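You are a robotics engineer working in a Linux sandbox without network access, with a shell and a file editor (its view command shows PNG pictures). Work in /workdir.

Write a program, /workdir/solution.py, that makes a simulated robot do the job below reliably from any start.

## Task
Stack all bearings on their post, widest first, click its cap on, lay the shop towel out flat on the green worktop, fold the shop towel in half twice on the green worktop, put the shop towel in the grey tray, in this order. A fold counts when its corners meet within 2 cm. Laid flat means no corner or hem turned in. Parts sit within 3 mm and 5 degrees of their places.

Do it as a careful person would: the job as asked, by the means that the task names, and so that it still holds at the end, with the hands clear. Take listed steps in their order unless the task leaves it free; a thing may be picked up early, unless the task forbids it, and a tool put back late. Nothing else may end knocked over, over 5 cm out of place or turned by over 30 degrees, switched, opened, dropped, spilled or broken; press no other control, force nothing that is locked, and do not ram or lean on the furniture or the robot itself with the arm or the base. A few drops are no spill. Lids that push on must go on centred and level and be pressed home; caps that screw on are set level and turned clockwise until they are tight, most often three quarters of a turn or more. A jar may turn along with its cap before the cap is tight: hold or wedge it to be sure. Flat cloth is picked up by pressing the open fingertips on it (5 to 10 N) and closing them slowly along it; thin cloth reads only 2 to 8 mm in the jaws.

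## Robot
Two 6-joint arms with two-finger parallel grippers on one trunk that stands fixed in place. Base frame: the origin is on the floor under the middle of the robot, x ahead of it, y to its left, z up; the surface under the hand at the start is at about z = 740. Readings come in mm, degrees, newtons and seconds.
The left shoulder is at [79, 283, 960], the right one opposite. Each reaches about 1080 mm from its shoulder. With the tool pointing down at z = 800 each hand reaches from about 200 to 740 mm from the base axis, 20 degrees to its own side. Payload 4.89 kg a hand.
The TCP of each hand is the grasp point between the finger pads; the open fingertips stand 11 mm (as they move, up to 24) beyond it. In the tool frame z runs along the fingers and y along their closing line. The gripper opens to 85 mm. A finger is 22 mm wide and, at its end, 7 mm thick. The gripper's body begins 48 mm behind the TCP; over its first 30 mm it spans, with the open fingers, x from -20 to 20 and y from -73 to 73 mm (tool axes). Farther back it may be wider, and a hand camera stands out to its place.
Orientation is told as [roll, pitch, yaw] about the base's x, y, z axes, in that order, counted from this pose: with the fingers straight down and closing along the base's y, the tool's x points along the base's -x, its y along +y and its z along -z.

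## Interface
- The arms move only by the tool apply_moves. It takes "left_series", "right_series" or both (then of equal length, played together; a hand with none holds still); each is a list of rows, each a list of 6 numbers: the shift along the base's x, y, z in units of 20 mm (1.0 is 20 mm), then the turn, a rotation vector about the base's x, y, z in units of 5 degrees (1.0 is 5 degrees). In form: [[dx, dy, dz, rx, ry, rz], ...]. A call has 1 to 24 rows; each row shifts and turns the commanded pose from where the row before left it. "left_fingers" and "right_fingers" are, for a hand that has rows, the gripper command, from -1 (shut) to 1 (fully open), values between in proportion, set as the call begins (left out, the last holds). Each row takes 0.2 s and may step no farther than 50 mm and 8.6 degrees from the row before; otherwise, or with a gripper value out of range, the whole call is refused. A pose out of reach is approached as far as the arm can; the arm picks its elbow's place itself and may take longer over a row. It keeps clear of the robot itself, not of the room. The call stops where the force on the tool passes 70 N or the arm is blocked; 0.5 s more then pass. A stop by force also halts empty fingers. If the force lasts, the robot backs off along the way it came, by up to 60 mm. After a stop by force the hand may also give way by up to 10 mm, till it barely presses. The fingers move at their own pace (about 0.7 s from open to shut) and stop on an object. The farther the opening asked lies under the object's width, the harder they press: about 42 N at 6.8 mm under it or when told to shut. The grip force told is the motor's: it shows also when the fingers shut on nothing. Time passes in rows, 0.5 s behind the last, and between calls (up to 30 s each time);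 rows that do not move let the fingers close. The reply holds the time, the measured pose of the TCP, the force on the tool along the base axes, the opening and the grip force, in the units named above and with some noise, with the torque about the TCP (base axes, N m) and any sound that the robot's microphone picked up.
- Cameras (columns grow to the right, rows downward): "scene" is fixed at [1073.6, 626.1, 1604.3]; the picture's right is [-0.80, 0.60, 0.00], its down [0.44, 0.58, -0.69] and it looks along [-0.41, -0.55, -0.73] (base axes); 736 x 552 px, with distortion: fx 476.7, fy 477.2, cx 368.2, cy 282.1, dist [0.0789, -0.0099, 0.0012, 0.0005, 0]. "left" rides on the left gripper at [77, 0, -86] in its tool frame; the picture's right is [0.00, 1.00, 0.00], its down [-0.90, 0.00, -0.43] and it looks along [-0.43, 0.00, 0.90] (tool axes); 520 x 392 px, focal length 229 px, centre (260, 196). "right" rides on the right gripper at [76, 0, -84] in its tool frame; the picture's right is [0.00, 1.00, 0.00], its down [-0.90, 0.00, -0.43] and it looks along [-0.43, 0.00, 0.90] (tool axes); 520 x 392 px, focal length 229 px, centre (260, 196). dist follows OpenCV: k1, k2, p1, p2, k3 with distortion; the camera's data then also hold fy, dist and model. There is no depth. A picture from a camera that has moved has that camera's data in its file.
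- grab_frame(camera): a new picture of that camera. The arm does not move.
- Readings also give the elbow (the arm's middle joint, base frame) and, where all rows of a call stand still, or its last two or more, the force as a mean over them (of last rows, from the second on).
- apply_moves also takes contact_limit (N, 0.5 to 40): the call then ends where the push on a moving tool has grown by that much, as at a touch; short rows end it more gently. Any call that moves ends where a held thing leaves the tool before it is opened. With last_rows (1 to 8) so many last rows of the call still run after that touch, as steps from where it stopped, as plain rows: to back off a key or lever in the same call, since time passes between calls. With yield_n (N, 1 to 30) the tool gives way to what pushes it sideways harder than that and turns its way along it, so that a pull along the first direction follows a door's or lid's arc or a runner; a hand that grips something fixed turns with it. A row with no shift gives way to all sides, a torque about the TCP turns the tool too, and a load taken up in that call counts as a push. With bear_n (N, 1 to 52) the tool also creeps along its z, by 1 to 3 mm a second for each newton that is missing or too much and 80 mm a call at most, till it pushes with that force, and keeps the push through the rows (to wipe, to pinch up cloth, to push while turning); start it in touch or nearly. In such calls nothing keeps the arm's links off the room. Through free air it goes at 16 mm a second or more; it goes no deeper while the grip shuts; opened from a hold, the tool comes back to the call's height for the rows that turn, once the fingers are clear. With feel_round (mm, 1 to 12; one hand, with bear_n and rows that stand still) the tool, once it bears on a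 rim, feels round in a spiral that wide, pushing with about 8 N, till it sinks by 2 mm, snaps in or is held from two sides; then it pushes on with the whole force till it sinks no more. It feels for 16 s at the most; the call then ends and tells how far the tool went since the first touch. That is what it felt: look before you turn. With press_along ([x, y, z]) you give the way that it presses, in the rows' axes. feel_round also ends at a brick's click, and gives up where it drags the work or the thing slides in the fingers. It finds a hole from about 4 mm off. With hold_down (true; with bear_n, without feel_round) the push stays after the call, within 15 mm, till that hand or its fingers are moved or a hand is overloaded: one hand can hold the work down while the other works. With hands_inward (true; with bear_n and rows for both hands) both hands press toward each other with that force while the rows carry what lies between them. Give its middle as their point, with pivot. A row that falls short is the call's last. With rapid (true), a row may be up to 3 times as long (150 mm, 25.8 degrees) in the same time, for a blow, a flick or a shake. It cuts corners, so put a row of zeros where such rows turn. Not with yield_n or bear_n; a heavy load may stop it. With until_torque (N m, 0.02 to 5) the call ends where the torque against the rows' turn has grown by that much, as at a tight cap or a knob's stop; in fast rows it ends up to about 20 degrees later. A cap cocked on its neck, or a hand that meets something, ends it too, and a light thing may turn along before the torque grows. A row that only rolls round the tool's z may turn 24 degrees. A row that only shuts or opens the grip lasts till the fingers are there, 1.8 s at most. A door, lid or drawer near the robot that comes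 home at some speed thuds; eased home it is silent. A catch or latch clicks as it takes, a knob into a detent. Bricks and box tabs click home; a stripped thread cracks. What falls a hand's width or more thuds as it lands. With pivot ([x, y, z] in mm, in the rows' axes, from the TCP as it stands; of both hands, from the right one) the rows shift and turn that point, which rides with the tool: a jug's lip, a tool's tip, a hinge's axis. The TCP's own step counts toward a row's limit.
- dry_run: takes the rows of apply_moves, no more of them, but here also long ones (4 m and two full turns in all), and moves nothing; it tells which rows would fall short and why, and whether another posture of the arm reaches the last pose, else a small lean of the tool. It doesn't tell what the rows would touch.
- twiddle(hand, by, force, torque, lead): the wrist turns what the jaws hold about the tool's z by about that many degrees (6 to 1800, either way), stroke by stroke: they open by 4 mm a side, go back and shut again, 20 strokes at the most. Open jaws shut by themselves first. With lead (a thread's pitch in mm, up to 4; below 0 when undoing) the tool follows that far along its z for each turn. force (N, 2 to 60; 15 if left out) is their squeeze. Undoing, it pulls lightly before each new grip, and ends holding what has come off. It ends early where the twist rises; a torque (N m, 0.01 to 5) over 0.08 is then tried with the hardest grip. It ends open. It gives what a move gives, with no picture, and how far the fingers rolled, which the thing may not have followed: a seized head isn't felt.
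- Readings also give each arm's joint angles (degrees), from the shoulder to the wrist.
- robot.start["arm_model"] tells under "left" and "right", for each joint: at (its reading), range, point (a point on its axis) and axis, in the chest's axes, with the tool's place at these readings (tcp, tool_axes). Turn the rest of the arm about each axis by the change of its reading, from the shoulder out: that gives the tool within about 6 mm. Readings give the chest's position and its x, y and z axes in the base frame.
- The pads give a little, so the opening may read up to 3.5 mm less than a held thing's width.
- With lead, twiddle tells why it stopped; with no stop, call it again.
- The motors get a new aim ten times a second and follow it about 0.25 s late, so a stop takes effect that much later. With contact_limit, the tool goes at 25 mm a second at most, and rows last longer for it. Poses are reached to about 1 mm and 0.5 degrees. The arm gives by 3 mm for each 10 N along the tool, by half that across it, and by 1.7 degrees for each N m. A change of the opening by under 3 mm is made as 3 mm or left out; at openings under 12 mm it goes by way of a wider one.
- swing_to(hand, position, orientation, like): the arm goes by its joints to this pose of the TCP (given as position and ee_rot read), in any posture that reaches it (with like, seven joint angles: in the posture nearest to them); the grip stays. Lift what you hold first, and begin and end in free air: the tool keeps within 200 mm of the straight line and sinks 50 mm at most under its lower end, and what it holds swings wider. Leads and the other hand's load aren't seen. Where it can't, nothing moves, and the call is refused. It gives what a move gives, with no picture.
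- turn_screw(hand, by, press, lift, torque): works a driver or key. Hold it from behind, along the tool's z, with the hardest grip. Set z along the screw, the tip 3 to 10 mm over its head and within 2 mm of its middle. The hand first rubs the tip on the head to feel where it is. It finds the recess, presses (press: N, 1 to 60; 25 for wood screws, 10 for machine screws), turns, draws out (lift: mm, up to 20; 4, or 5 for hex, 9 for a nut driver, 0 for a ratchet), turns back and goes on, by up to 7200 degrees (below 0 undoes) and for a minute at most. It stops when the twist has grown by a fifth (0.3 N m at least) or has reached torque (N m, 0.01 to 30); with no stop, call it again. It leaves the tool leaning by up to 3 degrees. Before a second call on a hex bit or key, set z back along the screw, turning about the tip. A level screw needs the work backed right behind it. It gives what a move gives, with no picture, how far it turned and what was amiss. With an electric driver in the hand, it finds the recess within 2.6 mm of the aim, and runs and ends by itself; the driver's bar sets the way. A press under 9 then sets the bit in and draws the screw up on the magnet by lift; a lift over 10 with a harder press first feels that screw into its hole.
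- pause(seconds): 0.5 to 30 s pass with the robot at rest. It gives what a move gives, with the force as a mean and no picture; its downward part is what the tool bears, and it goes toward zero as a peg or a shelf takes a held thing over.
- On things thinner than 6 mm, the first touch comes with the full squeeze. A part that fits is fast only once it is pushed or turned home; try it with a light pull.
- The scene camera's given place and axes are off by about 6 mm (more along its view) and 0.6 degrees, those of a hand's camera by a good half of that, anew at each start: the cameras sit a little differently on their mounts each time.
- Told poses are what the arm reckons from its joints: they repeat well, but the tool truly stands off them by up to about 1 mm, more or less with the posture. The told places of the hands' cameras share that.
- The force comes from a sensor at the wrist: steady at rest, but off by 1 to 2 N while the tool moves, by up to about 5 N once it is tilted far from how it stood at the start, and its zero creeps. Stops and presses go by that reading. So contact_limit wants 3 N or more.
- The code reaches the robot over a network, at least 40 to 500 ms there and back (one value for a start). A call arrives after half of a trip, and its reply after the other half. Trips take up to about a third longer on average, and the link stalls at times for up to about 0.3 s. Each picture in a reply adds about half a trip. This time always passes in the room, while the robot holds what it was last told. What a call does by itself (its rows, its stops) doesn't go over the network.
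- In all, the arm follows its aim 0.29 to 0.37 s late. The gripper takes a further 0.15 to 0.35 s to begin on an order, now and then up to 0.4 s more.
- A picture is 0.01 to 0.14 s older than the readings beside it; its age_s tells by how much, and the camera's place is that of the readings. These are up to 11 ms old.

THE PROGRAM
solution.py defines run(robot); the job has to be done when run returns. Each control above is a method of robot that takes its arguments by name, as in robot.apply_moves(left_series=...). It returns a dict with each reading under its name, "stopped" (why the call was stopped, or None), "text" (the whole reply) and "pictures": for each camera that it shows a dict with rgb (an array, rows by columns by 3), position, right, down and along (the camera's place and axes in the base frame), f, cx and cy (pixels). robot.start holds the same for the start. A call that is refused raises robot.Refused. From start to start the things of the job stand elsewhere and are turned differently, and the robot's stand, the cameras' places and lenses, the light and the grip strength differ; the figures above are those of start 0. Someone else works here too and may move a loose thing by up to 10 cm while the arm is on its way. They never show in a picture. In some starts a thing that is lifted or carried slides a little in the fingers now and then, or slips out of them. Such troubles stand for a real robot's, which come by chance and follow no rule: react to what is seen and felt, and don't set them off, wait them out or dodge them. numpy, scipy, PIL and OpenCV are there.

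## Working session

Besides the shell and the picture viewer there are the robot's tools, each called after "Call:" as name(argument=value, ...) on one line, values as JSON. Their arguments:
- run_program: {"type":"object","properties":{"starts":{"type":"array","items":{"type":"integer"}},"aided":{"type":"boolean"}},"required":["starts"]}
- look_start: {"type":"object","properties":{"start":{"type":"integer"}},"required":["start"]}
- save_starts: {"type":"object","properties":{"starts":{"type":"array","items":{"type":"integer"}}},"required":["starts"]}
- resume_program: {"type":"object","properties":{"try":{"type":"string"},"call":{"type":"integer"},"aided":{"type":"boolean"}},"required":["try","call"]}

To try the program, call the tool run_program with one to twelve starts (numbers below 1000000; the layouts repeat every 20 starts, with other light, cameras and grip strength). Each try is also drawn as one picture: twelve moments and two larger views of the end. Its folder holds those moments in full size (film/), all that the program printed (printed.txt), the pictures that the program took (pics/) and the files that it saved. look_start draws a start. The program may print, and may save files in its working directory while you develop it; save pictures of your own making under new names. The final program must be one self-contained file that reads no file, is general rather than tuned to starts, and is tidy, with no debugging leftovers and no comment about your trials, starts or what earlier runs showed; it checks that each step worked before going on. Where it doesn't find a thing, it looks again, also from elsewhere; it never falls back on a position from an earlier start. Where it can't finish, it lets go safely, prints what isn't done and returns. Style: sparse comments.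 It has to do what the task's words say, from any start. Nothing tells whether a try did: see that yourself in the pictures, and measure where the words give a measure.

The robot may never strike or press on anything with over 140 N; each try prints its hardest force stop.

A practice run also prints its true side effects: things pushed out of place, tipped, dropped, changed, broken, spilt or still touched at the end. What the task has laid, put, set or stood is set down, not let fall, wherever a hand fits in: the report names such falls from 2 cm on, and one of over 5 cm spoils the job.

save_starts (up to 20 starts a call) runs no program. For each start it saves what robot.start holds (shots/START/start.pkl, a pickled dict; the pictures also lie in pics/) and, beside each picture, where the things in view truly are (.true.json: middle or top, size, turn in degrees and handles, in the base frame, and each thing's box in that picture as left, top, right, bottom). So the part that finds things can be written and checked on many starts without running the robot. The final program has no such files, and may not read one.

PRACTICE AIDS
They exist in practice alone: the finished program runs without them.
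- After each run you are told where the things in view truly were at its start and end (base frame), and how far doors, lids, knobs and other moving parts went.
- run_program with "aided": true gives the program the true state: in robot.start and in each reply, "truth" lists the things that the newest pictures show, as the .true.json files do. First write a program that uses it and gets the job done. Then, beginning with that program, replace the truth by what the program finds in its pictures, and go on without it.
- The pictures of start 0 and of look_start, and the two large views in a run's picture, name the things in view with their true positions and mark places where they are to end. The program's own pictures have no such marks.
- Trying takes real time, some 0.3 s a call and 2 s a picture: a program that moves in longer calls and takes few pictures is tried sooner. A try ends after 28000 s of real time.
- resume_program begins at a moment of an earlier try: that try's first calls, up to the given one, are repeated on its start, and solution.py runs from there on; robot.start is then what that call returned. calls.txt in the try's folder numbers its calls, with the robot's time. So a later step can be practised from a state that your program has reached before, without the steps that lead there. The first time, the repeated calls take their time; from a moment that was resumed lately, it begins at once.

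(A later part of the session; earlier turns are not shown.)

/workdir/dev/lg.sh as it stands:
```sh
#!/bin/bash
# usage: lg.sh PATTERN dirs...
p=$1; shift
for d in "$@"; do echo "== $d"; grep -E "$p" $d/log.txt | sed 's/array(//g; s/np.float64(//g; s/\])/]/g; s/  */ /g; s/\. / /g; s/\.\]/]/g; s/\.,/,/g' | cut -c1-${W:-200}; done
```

Call:
run_program(starts=[0,1,3,4,5,8,9,10,12,15,16,19], aided=true)

```text
start 0: the program ran to its end; ended at 445 s after 209 calls; force stops 0; side effects: none; picture: runs/029_start0/film.png
truly, at the start (base frame, mm): white-sealed bearing middle [726.0, 240.0, 755.0], turned -90.0 degrees; black-sealed bearing middle [644.0, 118.0, 756.0], turned -90.0 degrees; blue-sealed bearing middle [611.0, 220.0, 756.0], turned -28.0 degrees; red-sealed bearing middle [723.0, 87.0, 755.0], turned 39.0 degrees; green-sealed bearing middle [612.0, 293.0, 752.0], turned -130.0 degrees; orange-sealed bearing middle [736.0, 170.0, 754.0], turned -90.0 degrees; brown-sealed bearing middle [676.0, 180.0, 753.0], turned -90.0 degrees; keeper cap middle [478.0, 225.0, 758.0], turned 77.0 degrees; shop towel middle [712.0, -206.0, 761.0], its own corners [[684.0, -205.0, 741.0], [627.0, -290.0, 759.0], [769.0, -255.0, 741.0], [806.0, -76.0, 744.0]], 25% lying open; green worktop top [797.0, -210.0, 740.0], turned -90.0 degrees; grey tray top [603.0, -550.0, 744.0], turned -84.0 degrees; bearing post middle [523.0, 140.0, 804.0], turned -90.0 degrees; bearing board middle [608.0, 180.0, 744.0], turned -90.0 degrees
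truly, at the end (base frame, mm): white-sealed bearing middle [726.0, 240.0, 755.0], turned -90.0 degrees; black-sealed bearing middle [644.0, 118.0, 756.0], turned -90.0 degrees; blue-sealed bearing middle [611.0, 220.0, 756.0], turned -28.0 degrees; red-sealed bearing middle [723.0, 87.0, 755.0], turned 39.0 degrees; green-sealed bearing middle [612.0, 293.0, 752.0], turned -130.0 degrees; orange-sealed bearing middle [736.0, 170.0, 754.0], turned -90.0 degrees; brown-sealed bearing middle [676.0, 180.0, 753.0], turned -90.0 degrees; keeper cap middle [478.0, 225.0, 758.0], turned 77.0 degrees; shop towel middle [625.0, -160.0, 741.0], its own corners [[425.0, 35.0, 741.0], [446.0, -341.0, 741.0], [823.0, -350.0, 742.0], [819.0, 36.0, 741.0]], 100% lying open; green worktop top [797.0, -210.0, 740.0], turned -90.0 degrees; grey tray top [603.0, -550.0, 744.0], turned -84.0 degrees; blue t-shirt middle [895.0, -573.0, 784.0], its own corners (two of the hem, then the upper outer ends) [[801.0, -580.0, 743.0], [905.0, -554.0, 742.0], [814.0, -698.0, 752.0], [826.0, -513.0, 741.0]], the middle of its top edge [1004.0, -604.0, 744.0], 12% lying open; bearing board middle [608.0, 180.0, 744.0], turned -90.0 degrees; bearing post middle [523.0, 140.0, 804.0], turned -90.0 degrees; grey tray middle [603.0, -550.0, 757.0], turned -84.0 degrees

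start 1: the program ran to its end; ended at 466 s after 279 calls; force stops 0; side effects: none; picture: runs/029_start1/film.png
truly, at the start (base frame, mm): white-sealed bearing middle [695.0, 232.0, 755.0], turned -102.0 degrees; black-sealed bearing middle [604.0, 28.0, 756.0], turned -74.0 degrees; blue-sealed bearing middle [526.0, 245.0, 753.0], turned -24.0 degrees; red-sealed bearing middle [559.0, 122.0, 755.0], turned 10.0 degrees; green-sealed bearing middle [500.0, 171.0, 754.0], turned -156.0 degrees; orange-sealed bearing middle [698.0, 89.0, 754.0], turned -36.0 degrees; brown-sealed bearing middle [681.0, 39.0, 753.0], turned -177.0 degrees; keeper cap middle [386.0, 146.0, 749.0], turned 171.0 degrees; shop towel middle [576.0, -219.0, 758.0], its own corners [[554.0, -201.0, 741.0], [458.0, -262.0, 744.0], [622.0, -320.0, 741.0], [694.0, -107.0, 741.0]], 29% lying open; green worktop top [747.0, -260.0, 740.0], turned -90.0 degrees; grey tray top [513.0, -576.0, 744.0], turned -93.0 degrees; new copper coil middle [708.0, 610.0, 759.0], turned -90.0 degrees; wing nut middle [768.0, 747.0, 867.0], turned -90.0 degrees; red scrap tray middle [828.0, 580.0, 757.0], turned -90.0 degrees; bearing post middle [473.0, 90.0, 804.0], turned -90.0 degrees; volute cover middle [754.0, 800.0, 875.0], turned -90.0 degrees
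truly, at the end (base frame, mm): white-sealed bearing middle [695.0, 232.0, 755.0], turned -102.0 degrees; black-sealed bearing middle [604.0, 28.0, 756.0], turned -74.0 degrees; blue-sealed bearing middle [526.0, 245.0, 753.0], turned -24.0 degrees; red-sealed bearing middle [559.0, 122.0, 755.0], turned 10.0 degrees; green-sealed bearing middle [500.0, 171.0, 754.0], turned -156.0 degrees; orange-sealed bearing middle [698.0, 89.0, 754.0], turned -36.0 degrees; brown-sealed bearing middle [681.0, 39.0, 753.0], turned -177.0 degrees; keeper cap middle [386.0, 146.0, 749.0], turned 171.0 degrees; shop towel middle [625.0, -121.0, 742.0], its own corners [[429.0, -212.0, 753.0], [810.0, -217.0, 741.0], [822.0, -215.0, 741.0], [439.0, -219.0, 748.0]], 51% lying open; green worktop top [747.0, -260.0, 740.0], turned -90.0 degrees; grey tray top [513.0, -576.0, 744.0], turned -93.0 degrees

start 3: the program ran to its end; ended at 405 s after 282 calls; force stops 0; side effects: none; picture: runs/029_start3/film.png
truly, at the start (base frame, mm): white-sealed bearing middle [422.0, 139.0, 755.0], turned -42.0 degrees; black-sealed bearing middle [586.0, 1.0, 756.0], turned -104.0 degrees; blue-sealed bearing middle [593.0, 161.0, 756.0], turned 147.0 degrees; red-sealed bearing middle [698.0, -3.0, 755.0], turned -157.0 degrees; green-sealed bearing middle [510.0, 170.0, 754.0], turned 81.0 degrees; orange-sealed bearing middle [686.0, 70.0, 754.0], turned -90.0 degrees; brown-sealed bearing middle [584.0, 91.0, 753.0], turned -154.0 degrees; keeper cap middle [731.0, 176.0, 749.0], turned -28.0 degrees; shop towel middle [639.0, -328.0, 760.0], its own corners [[608.0, -322.0, 741.0], [528.0, -388.0, 742.0], [689.0, -396.0, 744.0], [767.0, -225.0, 741.0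]], 27% lying open; green worktop top [747.0, -310.0, 740.0], turned -90.0 degrees; grey tray top [555.0, -615.0, 744.0], turned -109.0 degrees; bearing board middle [558.0, 80.0, 744.0], turned -90.0 degrees; bearing post middle [473.0, 40.0, 804.0], turned -90.0 degrees
truly, at the end (base frame, mm): white-sealed bearing middle [422.0, 139.0, 755.0], turned -42.0 degrees; black-sealed bearing middle [586.0, 1.0, 756.0], turned -104.0 degrees; blue-sealed bearing middle [593.0, 161.0, 756.0], turned 147.0 degrees; red-sealed bearing middle [698.0, -3.0, 755.0], turned -157.0 degrees; green-sealed bearing middle [510.0, 170.0, 754.0], turned 81.0 degrees; orange-sealed bearing middle [686.0, 70.0, 754.0], turned -90.0 degrees; brown-sealed bearing middle [584.0, 91.0, 753.0], turned -154.0 degrees; keeper cap middle [731.0, 176.0, 749.0], turned -28.0 degrees; shop towel middle [625.0, -174.0, 742.0], its own corners [[815.0, -265.0, 755.0], [821.0, -260.0, 741.0], [443.0, -274.0, 743.0], [436.0, -276.0, 743.0]], 50% lying open; green worktop top [747.0, -310.0, 740.0], turned -90.0 degrees; grey tray top [555.0, -615.0, 744.0], turned -109.0 degrees

start 4: the program ran to its end; ended at 409 s after 266 calls; force stops 0; side effects: none; picture: runs/029_start4/film.png
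truly, at the start (base frame, mm): white-sealed bearing middle [707.0, 297.0, 755.0], turned -76.0 degrees; black-sealed bearing middle [612.0, 143.0, 756.0], turned 31.0 degrees; blue-sealed bearing middle [592.0, 292.0, 756.0], turned -90.0 degrees; red-sealed bearing middle [680.0, 158.0, 755.0], turned -90.0 degrees; green-sealed bearing middle [522.0, 330.0, 754.0], turned 2.0 degrees; orange-sealed bearing middle [686.0, 220.0, 754.0], turned -90.0 degrees; brown-sealed bearing middle [599.0, 229.0, 753.0], turned -147.0 degrees; keeper cap middle [474.0, 269.0, 758.0], turned -70.0 degrees; shop towel middle [598.0, -145.0, 760.0], its own corners [[555.0, -148.0, 741.0], [485.0, -186.0, 741.0], [654.0, -265.0, 745.0], [731.0, -59.0, 741.0]], 30% lying open; green worktop top [747.0, -160.0, 740.0], turned -90.0 degrees; grey tray top [536.0, -504.0, 744.0], turned -100.0 degrees; bearing post middle [473.0, 190.0, 804.0], turned -90.0 degrees; bearing board middle [558.0, 230.0, 744.0], turned -90.0 degrees
truly, at the end (base frame, mm): white-sealed bearing middle [707.0, 297.0, 755.0], turned -76.0 degrees; black-sealed bearing middle [612.0, 143.0, 756.0], turned 31.0 degrees; blue-sealed bearing middle [592.0, 292.0, 756.0], turned -90.0 degrees; red-sealed bearing middle [680.0, 158.0, 755.0], turned -90.0 degrees; green-sealed bearing middle [522.0, 330.0, 754.0], turned 2.0 degrees; orange-sealed bearing middle [686.0, 220.0, 754.0], turned -90.0 degrees; brown-sealed bearing middle [599.0, 229.0, 753.0], turned -147.0 degrees; keeper cap middle [474.0, 269.0, 758.0], turned -70.0 degrees; shop towel middle [626.0, -16.0, 742.0], its own corners [[429.0, -98.0, 746.0], [455.0, -113.0, 760.0], [825.0, -116.0, 741.0], [813.0, -98.0, 744.0]], 53% lying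 open; green worktop top [747.0, -160.0, 740.0], turned -90.0 degrees; grey tray top [537.0, -505.0, 744.0], turned -99.0 degrees; bearing post middle [473.0, 190.0, 804.0], turned -90.0 degrees; bearing board middle [558.0, 230.0, 744.0], turned -90.0 degrees

start 5: the program ran to its end; ended at 325 s after 222 calls; force stops 0; side effects: none; picture: runs/029_start5/film.png
truly, at the start (base frame, mm): white-sealed bearing middle [629.0, 293.0, 753.0], turned 16.0 degrees; black-sealed bearing middle [507.0, 121.0, 755.0], turned 37.0 degrees; blue-sealed bearing middle [492.0, 292.0, 756.0], turned -90.0 degrees; red-sealed bearing middle [580.0, 158.0, 755.0], turned -90.0 degrees; green-sealed bearing middle [362.0, 321.0, 754.0], turned -95.0 degrees; orange-sealed bearing middle [586.0, 220.0, 754.0], turned -90.0 degrees; brown-sealed bearing middle [454.0, 211.0, 753.0], turned -85.0 degrees; keeper cap middle [278.0, 225.0, 752.0], turned 87.0 degrees; shop towel middle [543.0, -176.0, 759.0], its own corners [[511.0, -161.0, 741.0], [433.0, -213.0, 746.0], [586.0, -268.0, 741.0], [681.0, -70.0, 741.0]], 28% lying open; green worktop top [647.0, -160.0, 740.0], turned -90.0 degrees; grey tray top [450.0, -506.0, 744.0], turned -116.0 degrees; new copper coil middle [608.0, 710.0, 759.0], turned -90.0 degrees; bearing post middle [373.0, 190.0, 804.0], turned -90.0 degrees; bearing board middle [458.0, 230.0, 744.0], turned -90.0 degrees; red scrap tray middle [728.0, 680.0, 757.0], turned -90.0 degrees
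truly, at the end (base frame, mm): white-sealed bearing middle [629.0, 293.0, 753.0], turned 16.0 degrees; black-sealed bearing middle [507.0, 120.0, 755.0], turned 37.0 degrees; blue-sealed bearing middle [492.0, 292.0, 756.0], turned -90.0 degrees; red-sealed bearing middle [580.0, 158.0, 755.0], turned -90.0 degrees; green-sealed bearing middle [362.0, 321.0, 754.0], turned -95.0 degrees; orange-sealed bearing middle [586.0, 220.0, 754.0], turned -90.0 degrees; brown-sealed bearing middle [454.0, 211.0, 753.0], turned -85.0 degrees; keeper cap middle [278.0, 225.0, 752.0], turned 87.0 degrees; shop towel middle [625.0, -18.0, 742.0], its own corners [[819.0, -111.0, 746.0], [439.0, -114.0, 751.0], [443.0, -115.0, 759.0], [824.0, -103.0, 745.0]], 50% lying open; green worktop top [647.0, -160.0, 740.0], turned -90.0 degrees; bearing board middle [458.0, 230.0, 744.0], turned -90.0 degrees; bearing post middle [373.0, 190.0, 804.0], turned -90.0 degrees; new copper coil middle [608.0, 710.0, 759.0], turned -90.0 degrees

start 8: the program ran to its end; ended at 297 s after 178 calls; force stops 0; side effects: none; picture: runs/029_start8/film.png
truly, at the start (base frame, mm): white-sealed bearing middle [669.0, 271.0, 755.0], turned -104.0 degrees; black-sealed bearing middle [594.0, 118.0, 756.0], turned -90.0 degrees; blue-sealed bearing middle [533.0, 284.0, 756.0], turned -159.0 degrees; red-sealed bearing middle [699.0, 111.0, 755.0], turned -36.0 degrees; green-sealed bearing middle [533.0, 217.0, 754.0], turned 171.0 degrees; orange-sealed bearing middle [686.0, 170.0, 754.0], turned -90.0 degrees; brown-sealed bearing middle [615.0, 187.0, 753.0], turned 148.0 degrees; keeper cap middle [452.0, 304.0, 752.0], turned 9.0 degrees; shop towel middle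 [601.0, -164.0, 760.0], its own corners [[575.0, -146.0, 741.0], [493.0, -213.0, 742.0], [653.0, -260.0, 742.0], [745.0, -53.0, 741.0]], 27% lying open; green worktop top [747.0, -210.0, 740.0], turned -90.0 degrees; grey tray top [556.0, -565.0, 744.0], turned -117.0 degrees; new copper coil middle [708.0, 660.0, 759.0], turned -90.0 degrees; red scrap tray middle [828.0, 630.0, 757.0], turned -90.0 degrees; wing nut middle [768.0, 797.0, 867.0], turned -90.0 degrees; bearing post middle [473.0, 140.0, 804.0], turned -90.0 degrees; bearing board middle [558.0, 180.0, 744.0], turned -90.0 degrees
truly, at the end (base frame, mm): white-sealed bearing middle [669.0, 271.0, 755.0], turned -104.0 degrees; black-sealed bearing middle [594.0, 118.0, 756.0], turned -90.0 degrees; blue-sealed bearing middle [533.0, 284.0, 756.0], turned -159.0 degrees; red-sealed bearing middle [699.0, 111.0, 755.0], turned -36.0 degrees; green-sealed bearing middle [533.0, 217.0, 754.0], turned 171.0 degrees; orange-sealed bearing middle [686.0, 170.0, 754.0], turned -90.0 degrees; brown-sealed bearing middle [615.0, 187.0, 753.0], turned 148.0 degrees; keeper cap middle [452.0, 304.0, 752.0], turned 9.0 degrees; shop towel middle [626.0, -68.0, 742.0], its own corners [[819.0, -157.0, 741.0], [433.0, -152.0, 752.0], [440.0, -120.0, 760.0], [789.0, -123.0, 760.0]], 46% lying open; green worktop top [747.0, -210.0, 740.0], turned -90.0 degrees; grey tray top [556.0, -565.0, 744.0], turned -117.0 degrees; bearing post middle [473.0, 140.0, 804.0], turned -90.0 degrees; bearing board middle [558.0, 180.0, 744.0], turned -90.0 degrees

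start 9: the program ran to its end; ended at 269 s after 191 calls; force stops 0; side effects: none; picture: runs/029_start9/film.png
truly, at the start (base frame, mm): white-sealed bearing middle [576.0, 240.0, 755.0], turned -90.0 degrees; black-sealed bearing middle [462.0, 104.0, 756.0], turned 154.0 degrees; blue-sealed bearing middle [495.0, 292.0, 754.0], turned -112.0 degrees; red-sealed bearing middle [563.0, 77.0, 755.0], turned 36.0 degrees; green-sealed bearing middle [291.0, 186.0, 752.0], turned -65.0 degrees; orange-sealed bearing middle [586.0, 170.0, 754.0], turned -90.0 degrees; brown-sealed bearing middle [487.0, 189.0, 753.0], turned 47.0 degrees; keeper cap middle [622.0, 295.0, 753.0], turned 85.0 degrees; shop towel middle [564.0, -126.0, 759.0], its own corners [[536.0, -137.0, 741.0], [503.0, -233.0, 741.0], [659.0, -168.0, 757.0], [611.0, 42.0, 741.0]], 29% lying open; green worktop top [647.0, -210.0, 740.0], turned -90.0 degrees; grey tray top [474.0, -513.0, 744.0], turned -90.0 degrees; bearing board middle [458.0, 180.0, 744.0], turned -90.0 degrees; bearing post middle [373.0, 140.0, 804.0], turned -90.0 degrees; new copper coil middle [608.0, 660.0, 759.0], turned -90.0 degrees
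truly, at the end (base frame, mm): white-sealed bearing middle [576.0, 240.0, 755.0], turned -90.0 degrees; black-sealed bearing middle [462.0, 104.0, 756.0], turned 154.0 degrees; blue-sealed bearing middle [495.0, 292.0, 754.0], turned -112.0 degrees; red-sealed bearing middle [563.0, 77.0, 755.0], turned 36.0 degrees; green-sealed bearing middle [291.0, 186.0, 752.0], turned -65.0 degrees; orange-sealed bearing middle [586.0, 170.0, 754.0], turned -90.0 degrees; brown-sealed bearing middle [487.0, 189.0, 753.0], turned 47.0 degrees; keeper cap middle [622.0, 295.0, 753.0], turned 85.0 degrees; shop towel middle [625.0, -68.0, 742.0], its own corners [[438.0, -173.0, 741.0], [437.0, -158.0, 754.0], [820.0, -151.0, 751.0], [815.0, -162.0, 756.0]], 50% lying open; green worktop top [647.0, -210.0, 740.0], turned -90.0 degrees; grey tray top [474.0, -513.0, 744.0], turned -90.0 degrees; new copper coil middle [608.0, 660.0, 759.0], turned -90.0 degrees; bearing board middle [458.0, 180.0, 744.0], turned -90.0 degrees; bearing post middle [373.0, 140.0, 804.0], turned -90.0 degrees

start 10: the program ran to its end; ended at 370 s after 168 calls; force stops 0; side effects: none; picture: runs/029_start10/film.png
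truly, at the start (base frame, mm): white-sealed bearing middle [697.0, 238.0, 755.0], turned 26.0 degrees; black-sealed bearing middle [597.0, 81.0, 756.0], turned -13.0 degrees; blue-sealed bearing middle [584.0, 294.0, 754.0], turned 54.0 degrees; red-sealed bearing middle [680.0, 108.0, 755.0], turned -90.0 degrees; green-sealed bearing middle [503.0, 218.0, 754.0], turned 8.0 degrees; orange-sealed bearing middle [570.0, 207.0, 754.0], turned -53.0 degrees; brown-sealed bearing middle [625.0, 193.0, 753.0], turned -90.0 degrees; keeper cap middle [352.0, 224.0, 749.0], turned -150.0 degrees; shop towel middle [563.0, -153.0, 763.0], its own corners [[534.0, -164.0, 741.0], [472.0, -242.0, 741.0], [613.0, -216.0, 748.0], [647.0, -7.0, 741.0]], 22% lying open; green worktop top [747.0, -210.0, 740.0], turned -90.0 degrees; grey tray top [566.0, -519.0, 744.0], turned -96.0 degrees; bearing board middle [558.0, 180.0, 744.0], turned -90.0 degrees; new copper coil middle [708.0, 660.0, 759.0], turned -90.0 degrees; bearing post middle [473.0, 140.0, 804.0], turned -90.0 degrees; red scrap tray middle [828.0, 630.0, 757.0], turned -90.0 degrees
truly, at the end (base frame, mm): white-sealed bearing middle [697.0, 238.0, 755.0], turned 26.0 degrees; black-sealed bearing middle [597.0, 81.0, 756.0], turned -13.0 degrees; blue-sealed bearing middle [584.0, 294.0, 754.0], turned 54.0 degrees; red-sealed bearing middle [680.0, 108.0, 755.0], turned -90.0 degrees; green-sealed bearing middle [503.0, 218.0, 754.0], turned 8.0 degrees; orange-sealed bearing middle [570.0, 207.0, 754.0], turned -53.0 degrees; brown-sealed bearing middle [625.0, 193.0, 753.0], turned -90.0 degrees; keeper cap middle [352.0, 224.0, 749.0], turned -150.0 degrees; shop towel middle [752.0, -169.0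, 746.0], its own corners [[621.0, -169.0, 746.0], [764.0, -339.0, 745.0], [564.0, -165.0, 741.0], [785.0, 62.0, 747.0]], 50% lying open; green worktop top [747.0, -210.0, 740.0], turned -90.0 degrees; grey tray top [566.0, -519.0, 744.0], turned -96.0 degrees; blue t-shirt middle [845.0, -572.0, 784.0], its own corners (two of the hem, then the upper outer ends) [[751.0, -580.0, 743.0], [855.0, -554.0, 742.0], [764.0, -698.0, 752.0], [776.0, -513.0, 741.0]], the middle of its top edge [954.0, -604.0, 744.0], 12% lying open; bearing board middle [558.0, 180.0, 744.0], turned -90.0 degrees; grey tray middle [566.0, -519.0, 757.0], turned -96.0 degrees; bearing post middle [473.0, 140.0, 804.0], turned -90.0 degrees

start 12: the program ran to its end; ended at 442 s after 247 calls; force stops 0; side effects: none; picture: runs/029_start12/film.png
truly, at the start (base frame, mm): white-sealed bearing middle [599.0, 308.0, 755.0], turned -46.0 degrees; black-sealed bearing middle [494.0, 134.0, 756.0], turned -11.0 degrees; blue-sealed bearing middle [504.0, 318.0, 756.0], turned -111.0 degrees; red-sealed bearing middle [580.0, 158.0, 755.0], turned -90.0 degrees; green-sealed bearing middle [363.0, 267.0, 754.0], turned 28.0 degrees; orange-sealed bearing middle [586.0, 220.0, 754.0], turned -90.0 degrees; brown-sealed bearing middle [526.0, 230.0, 753.0], turned -90.0 degrees; keeper cap middle [282.0, 240.0, 752.0], turned 91.0 degrees; shop towel middle [492.0, -133.0, 760.0], its own corners [[463.0, -139.0, 741.0], [420.0, -234.0, 742.0], [568.0, -192.0, 741.0], [549.0, 1.0, 742.0]], 24% lying open; green worktop top [647.0, -160.0, 740.0], turned -90.0 degrees; grey tray top [457.0, -462.0, 744.0], turned -60.0 degrees; bearing board middle [458.0, 230.0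, 744.0], turned -90.0 degrees; bearing post middle [373.0, 190.0, 804.0], turned -90.0 degrees; new copper coil middle [608.0, 710.0, 759.0], turned -90.0 degrees
truly, at the end (base frame, mm): white-sealed bearing middle [599.0, 308.0, 755.0], turned -46.0 degrees; black-sealed bearing middle [494.0, 134.0, 756.0], turned -11.0 degrees; blue-sealed bearing middle [504.0, 318.0, 756.0], turned -111.0 degrees; red-sealed bearing middle [580.0, 158.0, 755.0], turned -90.0 degrees; green-sealed bearing middle [363.0, 267.0, 754.0], turned 28.0 degrees; orange-sealed bearing middle [586.0, 220.0, 754.0], turned -90.0 degrees; brown-sealed bearing middle [526.0, 230.0, 753.0], turned -90.0 degrees; keeper cap middle [282.0, 240.0, 752.0], turned 91.0 degrees; shop towel middle [629.0, -74.0, 741.0], its own corners [[431.0, 113.0, 755.0], [447.0, -270.0, 757.0], [832.0, -260.0, 741.0], [821.0, 122.0, 747.0]], 99% lying open; green worktop top [647.0, -160.0, 740.0], turned -90.0 degrees; grey tray top [457.0, -462.0, 744.0], turned -60.0 degrees; bearing board middle [458.0, 230.0, 744.0], turned -90.0 degrees; bearing post middle [373.0, 190.0, 804.0], turned -90.0 degrees; new copper coil middle [608.0, 710.0, 759.0], turned -90.0 degrees

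start 15: the program ran to its end; ended at 327 s after 164 calls; force stops 0; side effects: none; picture: runs/029_start15/film.png
truly, at the start (base frame, mm): white-sealed bearing middle [638.0, 195.0, 755.0], turned 85.0 degrees; black-sealed bearing middle [513.0, 76.0, 756.0], turned -38.0 degrees; blue-sealed bearing middle [546.0, 250.0, 752.0], turned -113.0 degrees; red-sealed bearing middle [656.0, 62.0, 755.0], turned 72.0 degrees; green-sealed bearing middle [441.0, 192.0, 754.0], turned 151.0 degrees; orange-sealed bearing middle [636.0, 120.0, 754.0], turned -90.0 degrees; brown-sealed bearing middle [576.0, 130.0, 753.0], turned -90.0 degrees; keeper cap middle [339.0, 105.0, 754.0], turned -49.0 degrees; shop towel middle [608.0, -220.0, 760.0], its own corners [[592.0, -190.0, 741.0], [500.0, -257.0, 747.0], [664.0, -311.0, 743.0], [720.0, -120.0, 741.0]], 26% lying open; green worktop top [697.0, -260.0, 740.0], turned -90.0 degrees; grey tray top [523.0, -551.0, 744.0], turned -77.0 degrees; new copper coil middle [658.0, 610.0, 759.0], turned -90.0 degrees; bearing post middle [423.0, 90.0, 804.0], turned -90.0 degrees; red scrap tray middle [778.0, 580.0, 757.0], turned -90.0 degrees; bearing board middle [508.0, 130.0, 744.0], turned -90.0 degrees
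truly, at the end (base frame, mm): white-sealed bearing middle [638.0, 195.0, 755.0], turned 85.0 degrees; black-sealed bearing middle [513.0, 76.0, 756.0], turned -38.0 degrees; blue-sealed bearing middle [546.0, 250.0, 752.0], turned -113.0 degrees; red-sealed bearing middle [658.0, 64.0, 755.0], turned 70.0 degrees; green-sealed bearing middle [441.0, 192.0, 754.0], turned 151.0 degrees; orange-sealed bearing middle [636.0, 120.0, 754.0], turned -90.0 degrees; brown-sealed bearing middle [576.0, 130.0, 753.0], turned -90.0 degrees; keeper cap middle [339.0, 105.0, 754.0], turned -49.0 degrees; shop towel middle [740.0, -76.0, 747.0], its own corners [[579.0, -6.0, 747.0], [674.0, 0.0, 748.0], [813.0, -330.0, 761.0], [832.0, -21.0, 741.0]], 35% lying open; green worktop top [697.0, -260.0, 740.0], turned -90.0 degrees; blue t-shirt middle [795.0, -623.0, 784.0], its own corners (two of the hem, then the upper outer ends) [[703.0, -632.0, 745.0], [805.0, -604.0, 742.0], [714.0, -748.0, 752.0], [726.0, -563.0, 741.0]], the middle of its top edge [904.0, -654.0, 744.0], 12% lying open; grey tray middle [542.0, -525.0, 757.0], turned -78.0 degrees; bearing board middle [508.0, 130.0, 744.0], turned -90.0 degrees; bearing post middle [423.0, 90.0, 804.0], turned -90.0 degrees

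start 16: the program ran to its end; ended at 455 s after 244 calls; force stops 0; side effects: none; picture: runs/029_start16/film.png
truly, at the start (base frame, mm): white-sealed bearing middle [622.0, 348.0, 755.0], turned -20.0 degrees; black-sealed bearing middle [574.0, 215.0, 756.0], turned -18.0 degrees; blue-sealed bearing middle [527.0, 352.0, 756.0], turned -138.0 degrees; red-sealed bearing middle [684.0, 196.0, 755.0], turned 12.0 degrees; green-sealed bearing middle [392.0, 306.0, 752.0], turned -8.0 degrees; orange-sealed bearing middle [686.0, 270.0, 754.0], turned -90.0 degrees; brown-sealed bearing middle [626.0, 280.0, 753.0], turned -90.0 degrees; keeper cap middle [416.0, 356.0, 758.0], turned 14.0 degrees; shop towel middle [653.0, -65.0, 761.0], its own corners [[623.0, -74.0, 741.0], [595.0, -176.0, 745.0], [728.0, -124.0, 741.0], [730.0, 77.0, 741.0]], 24% lying open; green worktop top [747.0, -110.0, 740.0], turned -90.0 degrees; grey tray top [588.0, -474.0, 744.0], turned -89.0 degrees; bearing post middle [473.0, 240.0, 804.0], turned -90.0 degrees; bearing board middle [558.0, 280.0, 744.0], turned -90.0 degrees
truly, at the end (base frame, mm): white-sealed bearing middle [622.0, 348.0, 755.0], turned -20.0 degrees; black-sealed bearing middle [574.0, 215.0, 756.0], turned -18.0 degrees; blue-sealed bearing middle [527.0, 352.0, 756.0], turned -138.0 degrees; red-sealed bearing middle [684.0, 196.0, 755.0], turned 12.0 degrees; green-sealed bearing middle [392.0, 306.0, 752.0], turned -8.0 degrees; orange-sealed bearing middle [686.0, 270.0, 754.0], turned -90.0 degrees; brown-sealed bearing middle [626.0, 280.0, 753.0], turned -90.0 degrees; keeper cap middle [416.0, 356.0, 758.0], turned 14.0 degrees; shop towel middle [640.0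, -71.0, 741.0], its own corners [[441.0, 122.0, 741.0], [822.0, 111.0, 755.0], [832.0, -243.0, 753.0], [458.0, -264.0, 754.0]], 97% lying open; green worktop top [747.0, -110.0, 740.0], turned -90.0 degrees; grey tray top [588.0, -474.0, 744.0], turned -89.0 degrees; blue t-shirt middle [845.0, -472.0, 784.0], its own corners (two of the hem, then the upper outer ends) [[751.0, -480.0, 743.0], [855.0, -454.0, 742.0], [764.0, -598.0, 752.0], [776.0, -413.0, 741.0]], the middle of its top edge [954.0, -504.0, 744.0], 12% lying open; bearing board middle [558.0, 280.0, 744.0], turned -90.0 degrees; grey tray middle [588.0, -474.0, 757.0], turned -89.0 degrees; bearing post middle [473.0, 240.0, 804.0], turned -90.0 degrees

start 19: the program ran to its end; ended at 431 s after 272 calls; force stops 0; side effects: none; picture: runs/029_start19/film.png
truly, at the start (base frame, mm): white-sealed bearing middle [770.0, 272.0, 754.0], turned 75.0 degrees; black-sealed bearing middle [625.0, 71.0, 756.0], turned 171.0 degrees; blue-sealed bearing middle [654.0, 268.0, 756.0], turned -57.0 degrees; red-sealed bearing middle [732.0, 143.0, 755.0], turned -52.0 degrees; green-sealed bearing middle [455.0, 270.0, 754.0], turned -76.0 degrees; orange-sealed bearing middle [597.0, 149.0, 754.0], turned -111.0 degrees; brown-sealed bearing middle [676.0, 180.0, 753.0], turned -90.0 degrees; keeper cap middle [510.0, 300.0, 752.0], turned -2.0 degrees; shop towel middle [708.0, -167.0, 761.0], its own corners [[679.0, -157.0, 741.0], [593.0, -209.0, 741.0], [754.0, -246.0, 741.0], [829.0, -64.0, 741.0]], 28% lying open; green worktop top [797.0, -210.0, 740.0], turned -90.0 degrees; grey tray top [594.0, -512.0, 744.0], turned -93.0 degrees; bearing board middle [608.0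, 180.0, 744.0], turned -90.0 degrees; new copper coil middle [758.0, 660.0, 759.0], turned -90.0 degrees; bearing post middle [523.0, 140.0, 804.0], turned -90.0 degrees; red scrap tray middle [878.0, 630.0, 757.0], turned -90.0 degrees
truly, at the end (base frame, mm): white-sealed bearing middle [770.0, 273.0, 754.0], turned 75.0 degrees; black-sealed bearing middle [625.0, 71.0, 756.0], turned 171.0 degrees; blue-sealed bearing middle [654.0, 268.0, 756.0], turned -57.0 degrees; red-sealed bearing middle [775.0, 85.0, 753.0], turned -61.0 degrees; green-sealed bearing middle [455.0, 270.0, 754.0], turned -76.0 degrees; orange-sealed bearing middle [597.0, 149.0, 754.0], turned -111.0 degrees; brown-sealed bearing middle [676.0, 180.0, 753.0], turned -90.0 degrees; keeper cap middle [510.0, 300.0, 752.0], turned -2.0 degrees; shop towel middle [739.0, -70.0, 749.0], its own corners [[605.0, -54.0, 741.0], [818.0, -315.0, 761.0], [561.0, -59.0, 745.0], [650.0, 50.0, 746.0]], 41% lying open; green worktop top [797.0, -210.0, 740.0], turned -90.0 degrees; blue t-shirt middle [895.0, -573.0, 784.0], its own corners (two of the hem, then the upper outer ends) [[801.0, -580.0, 743.0], [905.0, -554.0, 742.0], [814.0, -698.0, 752.0], [826.0, -513.0, 741.0]], the middle of its top edge [1004.0, -604.0, 744.0], 12% lying open; bearing board middle [608.0, 180.0, 744.0], turned -90.0 degrees; grey tray middle [596.0, -521.0, 757.0], turned -91.0 degrees; bearing post middle [523.0, 140.0, 804.0], turned -90.0 degrees
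```

```bash
cd /workdir; W=150 dev/lg.sh "^(survey|spread|fold|slide|GAPS|FLAT|HALF|QUART|UNFIN|smooth|   movers|.*Error|.*Unfinished)" runs/029_start{1,3,4,5,8,9} | cut -c1-150
```

```text
== runs/029_start1
survey 0 14.0 0.28 0.72 [ 66 232 182 269] [33.4 9.8 11.2 3.4] [ 591.9 -237.2] 6.87 94.7
spread [([ 687, -124], 1, 1.0), ([ 495, -191], None, 0.11)] [166 -40] True
survey 1 63.0 0.46 0.68 [315 336 321 292] [13.5 3.3 6.7 inf] [ 770.1 -256.5] 38.16 51.27
spread [([799, -51], 1, 0.6), ([ 561, -231], 0, 1.0)] [156 -35] True
survey 2 105.7 0.8 0.93 [334 342 348 397] [5.4 9.2 3.5 3.5] [ 638.4 -193.1] -3.95 40.56
spread [([496, -38], None, 0.14), ([ 444, -334], 1, 1.0)] [109 -87] True
survey 3 144.8 0.77 0.92 [329 352 296 394] [ 5.2 0 4.1 18.6] [ 679.2 -158.8] -8.66 -11.37
spread [([ 478, -283], 0, 1.0), ([ 820, -330], 1, 0.6)] [ 16 -160] True
survey 4 191.0 0.97 0.97 [395 397 396 378] [ 3.5 7.2 3.8 22.3] [ 635.7 -226.5] 1.46 11.71
smooth [829.5 -22.9] 3.85 left 0 60
smooth [ 823.6 -418.6] 22.29 right 0 60
survey 5 229.3 0.98 0.98 [396 398 399 397] [ 2.8 7.2 5.1 14.5] [ 636.2 -226.9] 1.5 11.64
smooth [ 842.9 -421.5] 14.51 right 0 60
survey 6 249.5 0.98 0.98 [395 398 398 399] [ 3.2 7.2 3.9 13.8] [ 636.6 -227.3] 1.67 11.65
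spread [([814, -39], 0, 0.89), ([451, -51], 1, 0.8)] [179 1] True
survey 7 295.9 0.97 0.98 [394 395 395 396] [ 3.9 8.6 0 22.7] [ 632.5 -209.2] 0.42 32.49
smooth [826.9 -9.4] 0.0 left 0 60
smooth [ 833.3 -404.3] 22.7 right 0 60
survey 8 331.4 0.98 0.98 [394 394 395 393] [2.8 8.5 4.3 0 ] [ 632.8 -208.7] 0.64 32.67
FLAT 331.4 1798214209.43
fold 1 [(-135, 20), (135, 20)]
 movers ([432.9, -12.6], [-1.5, 0.5], 8) ([ 438.5, -406.4], [-0.5, 3.5], 3)
survey 9 373.8 0.49 0.96 [396 199 405 193] [1.5 3.8 7.2 9.3] [ 724.3 -207.7] 1.93 30.43
GAPS fold1 [ 9 15 375 384 385 394] 0.5
smooth [818 -2.2] 7.23 left 0 60
smooth [ 828.6 -406.8] 9.28 right 0 60
survey 10 420.8 0.49 0.96 [398 200 405 193] [ 0.3 3.5 8.6 10.3] [ 724 -206.9] 1.47 29.59
GAPS smoothed1 [ 9 14 376 385 386 395] 0.5
HALF True
slide [ 724 -206.9] [ 724 -206.9] [ 625 -116.4] -91.47 7.25
survey 11 445.2 0.49 0.97 [200 397 198 402] [10.7 1.3 3.3 7.3] [ 626.3 -119.7] 0.66 43.82
GAPS slid [ 12 13 371 381 383 393] 0.51
fold 2 None
survey 12 451.3 0.49 0.96 [198 398 198 402] [9 1.2 2.8 7.4] [ 626.4 -120 ] 0.78 43.42
fold 2 None
survey 13 458.2 0.49 0.97 [198 399 197 401] [8.7 1.6 4 6.4] [ 626.5 -119.7] 0.48 43.54
fold 2 None
survey 14 465.1 0.49 0.97 [198 397 197 401] [9.5 1.4 3.6 7.4] [ 625.9 -120 ] 0.64 44.16
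QUARTER False
== runs/029_start3
survey 0 13.1 0.27 0.78 [132 232 218 219] [ 0 6.1 16.8 15.9] [ 653.5 -341.9] 1.79 52.48
spread alone right [ 758 -241] False
survey 1 51.1 0.41 0.68 [185 369 178 438] [8.4 2.2 6.6 inf] [ 607.8 -252 ] -5.44 34.0
spread [([ 572, -160], None, 0.13), ([ 805, -248], 1, 0.6)] [-69 -69] False
survey 2 95.8 0.42 0.63 [532 219 441 259] [84.2 19.1 inf inf] [ 732.9 -164.1] 44.59 4.38
spread [([517, -91], None, 0.26), ([ 786, -360], 1, 0.6)] [ 33 -68] True
survey 3 139.9 0.48 0.54 [510 268 578 304] [ inf inf 6.2 86.5] [ 706.5 -239.1] -2.66 36.91
spread [([ 593, -263], 0, 1.0), ([ 793, -473], 1, 0.6)] [ 29 -144] True
survey 4 184.0 0.77 0.89 [277 394 338 391] [0 8.5 5.2 8.3] [ 671 -271.8] 0.0 63.92
spread [([ 490, -114], 1, 0.9), ([ 853, -122], 0, 0.96)] [-89 -89] False
survey 5 225.6 0.98 0.97 [403 395 393 394] [18.7 4.6 8.5 4.9] [ 625.7 -251.5] 1.98 -7.22
smooth [ 435.5 -461 ] 18.72 right 0 60
smooth [817.3 -46.4] 8.54 left 0 60
smooth [ 829.1 -439.2] 4.93 right 0 60
survey 6 271.3 0.97 0.97 [385 394 395 391] [6.4 2.8 4.3 4.8] [ 613.8 -265.3] 2.73 -14.4
slide [ 613.8 -265.3] [ 625 -236.3] [ 625 -236.3] -2.73 75.78
survey 7 285.9 0.95 0.96 [400 392 391 384] [6.1 3.3 4.9 5.9] [ 623.8 -241.1] 1.16 1.11
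FLAT 285.9 1798214102.83
fold 1 [(-133, 20), (138, 20)]
 movers ([423.4, -48.3], [ 3.5, -5.5], 3) ([ 433.2, -447.9], [-1.5, 2.5], 6)
survey 8 324.2 0.5 0.98 [402 200 398 191] [0.9 3.4 8.6 5 ] [ 711.5 -242.6] 1.27 16.42
GAPS fold1 [ 8 21 374 381 382 389] 0.5
smooth [807.6 -42.1] 8.59 left 0 60
smooth [ 814.7 -440.4] 5.0 right 0 60
survey 9 365.0 0.5 0.97 [401 201 394 189] [1.2 5.7 2.9 4.5] [ 711.6 -243.2] 1.06 17.41
GAPS smoothed1 [ 8 15 378 383 385 390] 0.5
HALF True
slide [ 711.6 -243.2] [ 651.6 -258.2] [ 625 -166.3] -91.06 7.88
survey 10 388.0 0.49 0.95 [194 401 201 390] [4.3 2 0.9 3.8] [ 625.1 -171.4] 1.11 42.66
GAPS slid [ 7 16 372 378 379 385] 0.5
fold 2 None
survey 11 393.0 0.49 0.96 [194 401 200 390] [4.6 1.7 1.2 2.7] [ 625.1 -172 ] 1.08 43.7
fold 2 None
survey 12 399.6 0.49 0.95 [194 401 200 391] [5 1.6 0 4.1] [ 625.5 -171.9] 1.09 43.25
fold 2 None
survey 13 404.6 0.49 0.95 [194 401 200 392] [5 1.8 0 3.9] [ 625.4 -171.8] 0.98 43.26
QUARTER False
== runs/029_start4
survey 0 15.2 0.29 0.75 [197 153 264 206] [11.2 2.9 10 22.3] [ 625.3 -142.4] -32.2 83.89
spread [([722, -72], 1, 1.0), ([ 650, -276], None, 0.11)] [19 19] False
survey 1 55.1 0.94 0.96 [391 399 366 387] [ 2.8 1.6 16 20.9] [ 639.5 -136.3] 3.04 15.0
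spread [([445, 36], 0, 1.0), ([ 472, -327], 1, 1.0)] [ 91 -92] True
survey 2 92.2 0.95 0.97 [391 398 368 388] [ 2.6 2.3 15.2 21.8] [ 639.6 -136.2] 3.06 15.02
spread [([445, 36], 0, 1.0), ([ 472, -327], 1, 1.0)] [ 91 -92] True
survey 3 131.2 0.95 0.97 [390 399 369 388] [ 2.6 1.7 16.2 22.3] [ 639.3 -136.3] 3.11 15.02
smooth [829.8 64.3] 16.2 left 0 60
smooth [ 846.8 -304.2] 22.26 right 0 60
survey 4 165.8 0.95 0.97 [387 396 381 382] [ 3 1.5 10.1 18.3] [ 665.1 -156.6] 3.59 -0.38
smooth [852 49.4] 10.12 left 0 60
smooth [ 869.1 -331.5] 18.27 right 0 60
survey 5 209.2 0.95 0.97 [386 396 376 376] [ 3.6 2.3 8.3 11.6] [ 694.4 -166.7] 2.88 -1.75
spread [([863, 20], 0, 0.76), ([503, 2], 1, 0.93)] [177 -5] True
survey 6 257.6 0.97 0.96 [396 393 395 395] [ 3.1 1.7 22.8 1.1] [ 637.5 -102.8] -2.0 21.93
smooth [838.9 89.1] 22.75 left 0 60
smooth [ 832 -306.1] 1.14 right 0 60
survey 7 291.2 0.97 0.97 [396 393 395 395] [3.3 2 5.4 2.3] [ 636.7 -102 ] -1.8 21.93
FLAT 291.2 1798213820.76
fold 1 [(-138, 20), (134, 20)]
 movers ([445.9, 102.2], [1.5, 1.5], 2) ([ 437.3, -293.8], [-4.5, -0.5], 3)
survey 8 329.4 0.49 0.96 [399 191 397 195] [ 3.9 2.7 7.6 16.7] [ 735.1 -105.6] -0.99 29.53
GAPS fold1 [ 10 26 363 364 386 387] 0.51
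smooth [828.1 91.9] 7.62 left 0 60
smooth [ 829.8 -305 ] 16.7 right 0 60
survey 9 369.6 0.51 0.97 [397 201 403 203] [ 1.6 2.2 2.2 22 ] [ 738.1 -102.2] 0.99 27.6
GAPS smoothed1 [ 23 33 363 375 387 400] 0.52
HALF True
slide [ 738.1 -102.2] [ 708.1 -117.2] [625 -15.8] -90.99 8.23
survey 10 392.3 0.51 0.97 [210 398 203 397] [21.1 2.7 0 5.1] [629.5 -19.3] 1.24 39.23
GAPS slid [ 22 33 359 370 384 396] 0.53
fold 2 None
survey 11 397.7 0.51 0.96 [209 398 203 396] [20.9 1.9 0 5.8] [629.6 -19.3] 1.38 38.83
fold 2 None
survey 12 403.2 0.51 0.96 [210 399 204 396] [21.3 2.7 1.9 4.7] [629.7 -19.6] 1.26 38.85
fold 2 None
survey 13 408.6 0.51 0.96 [210 400 202 397] [20.5 3.1 0 5.1] [629.6 -19.4] 1.43 39.14
QUARTER False
== runs/029_start5
survey 0 15.3 0.28 0.8 [143 257 177 235] [ 1.4 20.7 8.9 13.4] [ 563.6 -182.6] 5.07 94.84
spread [([671, -83], 1, 1.0), ([ 471, -119], None, 0.1)] [174 24] True
survey 1 56.3 0.56 0.7 [335 391 345 370] [ inf 4.5 27.7 inf] [ 697.3 -166.7] 17.71 104.05
spread [([804, 27], 1, 0.6), ([490, -77], 0, 1.0)] [159 -26] True
survey 2 94.8 0.95 0.97 [383 399 395 395] [ 3.5 5.5 13 6.9] [628 -90.7] 0.0 22.77
smooth [829.6 105.6] 12.96 left 0 60
smooth [ 823.5 -289.1] 6.9 right 0 60
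survey 3 130.0 0.96 0.96 [373 398 399 397] [3.6 1.6 6.5 6.8] [633.8 -81.4] -1.16 18.52
spread [([454, 82], 1, 0.95), ([ 450, -261], 0, 0.9)] [ 87 -89] True
survey 4 169.9 0.96 0.97 [397 395 390 398] [ 6.9 8.2 12.2 15.6] [ 633.5 -103.3] -2.85 21.65
smooth [841.4 81.1] 12.17 left 0 60
smooth [ 823.2 -308.2] 15.63 right 0 60
survey 5 206.0 0.97 0.97 [397 396 392 398] [6.6 7.8 2.2 6.6] [ 634.3 -103.9] -3.03 21.65
FLAT 206.0 1798213764.47
fold 1 [(-139, 20), (132, 20)]
 movers ([447.3, 103.2], [-2.5, 5.5], 8) ([ 424.8, -292.9], [-0.5, 2.5], 7)
survey 6 241.5 0.48 0.97 [395 196 394 196] [ 1.5 2.9 8.6 11.6] [ 723.1 -110.3] -3.18 42.32
GAPS fold1 [ 11 13 374 381 381 389] 0.5
smooth [833.9 80.6] 8.61 left 0 60
smooth [ 811.5 -312.4] 11.64 right 0 60
survey 7 286.3 0.48 0.97 [395 197 394 197] [ 1.5 3 8.4 12.3] [ 722.5 -110.2] -3.26 41.96
GAPS smoothed1 [ 9 11 379 383 387 391] 0.5
HALF True
slide [ 722.5 -110.2] [ 722.5 -110.2] [625 -15.2] -86.74 6.81
survey 8 307.8 0.49 0.96 [199 397 196 391] [8.6 2.7 0 5.1] [623.8 -15.7] 1.22 40.52
GAPS slid [ 9 9 376 380 381 385] 0.5
fold 2 None
survey 9 313.8 0.49 0.96 [200 398 197 392] [8.1 2.9 0 5.6] [623.6 -15.5] 1.35 40.05
fold 2 None
survey 10 319.4 0.49 0.96 [200 398 197 392] [8.4 2.2 1 5.8] [623.9 -15.4] 1.19 40.78
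fold 2 None
survey 11 324.7 0.49 0.96 [199 398 197 391] [8 2.2 0 5.6] [623.9 -15.5] 1.31 40.72
QUARTER False
== runs/029_start8
survey 0 18.2 0.27 0.7 [166 206 275 169] [10.5 0 14.9 7.7] [ 611.3 -143.9] -24.54 128.39
spread [([734, -66], 1, 0.69), ([ 638, -271], None, 0.12)] [25 25] False
survey 1 62.4 0.9 0.95 [378 393 353 358] [ 3 1.9 12 8 ] [ 649.5 -182.7] 4.0 0.6
spread [([454, -21], 0, 1.0), ([ 489, -369], 1, 0.97)] [ 85 -87] True
survey 2 109.6 0.97 0.98 [395 396 393 394] [ 3.2 7.9 5.8 18.5] [ 628.7 -157.5] 1.05 25.58
smooth [824.6 42.1] 5.84 left 0 60
smooth [ 831.6 -350.6] 18.46 right 0 60
survey 3 151.2 0.97 0.98 [396 397 394 395] [4.1 8.5 7 5 ] [ 628.6 -157.9] 1.04 25.58
FLAT 151.2 1798213538.63
fold 1 [(-135, 20), (137, 20)]
 movers ([428.4, 37 ], [2.5, 0.5], 9) ([ 436.9, -359.2], [-4.5, -0.5], 4)
survey 4 197.6 0.46 0.96 [397 189 404 178] [ 1.7 1.9 11.4 11.7] [ 716.2 -146.6] 2.1 20.68
GAPS fold1 [ 31 50 331 353 362 381] 0.47
smooth [804.2 59.5] 11.37 left 0 60
smooth [ 812.5 -343.9] 11.69 right 0 60
survey 5 244.6 0.46 0.94 [398 195 407 177] [ 1.5 2.9 12.3 7.1] [ 717.7 -146 ] 3.19 18.79
GAPS smoothed1 [ 34 46 352 360 382 387] 0.48
HALF True
slide [ 717.7 -146 ] [ 687.7 -161 ] [625 -66.3] -93.19 7.36
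survey 6 270.5 0.45 0.93 [180 384 196 405] [ 4.5 2.4 0 15.3] [627.2 -66.1] 1.77 48.3
GAPS slid [ 34 49 349 357 381 386] 0.46
fold 2 None
survey 7 279.5 0.45 0.93 [181 382 196 405] [ 4.7 1.5 0.6 15.1] [627.3 -66 ] 1.65 48.18
fold 2 None
survey 8 288.6 0.45 0.93 [181 383 196 405] [ 4.3 2.5 0 15.1] [626.7 -65.7] 1.82 48.07
fold 2 None
survey 9 296.8 0.45 0.93 [180 384 194 406] [ 5.8 2.1 0 15.2] [627.3 -65.7] 1.66 48.67
QUARTER False
== runs/029_start9
survey 0 13.8 0.28 0.73 [118 262 196 223] [ 0 19.3 23.1 10.7] [ 592 -128.6] 42.85 34.33
spread [([613, 25], 1, 0.73), ([ 675, -175], None, 0.09)] [-17 -17] False
survey 1 55.7 0.91 0.95 [381 396 383 360] [ 5.8 2.2 16.7 24.6] [ 648.2 -178 ] 5.63 -4.19
spread [([803, 1], 1, 0.6), ([449, -21], 0, 1.0)] [163 -6] True
survey 2 97.5 0.98 0.91 [378 383 393 383] [ 1.5 0 12.6 2.3] [ 633.4 -125.2] -2.63 -18.13
smooth [828.4 45 ] 12.55 left 0 60
smooth [ 812.2 -347.4] 2.34 right 0 60
survey 3 133.6 0.98 0.95 [387 396 394 390] [2.3 1.7 5.1 3.7] [ 632.5 -133.6] -2.85 -0.17
slide [ 632.5 -133.6] [ 625 -151.4] [ 625 -151.4] 2.85 18.86
survey 4 149.1 0.96 0.98 [388 389 395 390] [0 6.2 6.6 4.9] [ 628.2 -156 ] -1.56 23.85
FLAT 149.1 1798213586.56
fold 1 [(-137, 20), (132, 20)]
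 movers ([438.4, 47.5], [-0.5, 3.5], 6) ([ 428.7, -340.3], [-3.5, 1.5], 0)
survey 5 188.6 0.49 0.98 [394 197 393 194] [ 1.7 2.9 10.7 4.4] [ 716.6 -158.8] -1.47 26.53
GAPS fold1 [ 12 25 377 381 381 386] 0.51
smooth [820.7 34.7] 10.72 left 0 60
smooth [ 809.9 -358.1] 4.36 right 0 60
survey 6 230.4 0.49 0.98 [394 200 393 197] [2.4 4.7 9.3 3.9] [ 716.5 -158.3] -1.32 27.08
GAPS smoothed1 [ 14 18 384 385 388 388] 0.51
HALF True
slide [ 716.5 -158.3] [ 716.5 -158.3] [625 -65.4] -88.68 6.52
survey 7 252.6 0.49 0.95 [197 397 200 390] [5.4 1.8 1.2 4.8] [627 -67.5] 1.26 41.97
GAPS slid [ 13 20 377 378 383 383] 0.5
fold 2 None
survey 8 257.6 0.49 0.95 [198 397 199 390] [5.2 1.9 0 5.1] [627.9 -67.4] 1.3 41.33
fold 2 None
survey 9 263.1 0.49 0.95 [197 398 200 390] [6.3 1.3 0.6 4 ] [627 -67.5] 1.3 41.89
fold 2 None
survey 10 268.6 0.49 0.95 [197 397 199 389] [6.3 2 0 4.2] [627.4 -67.4] 1.26 41.98
QUARTER False
```

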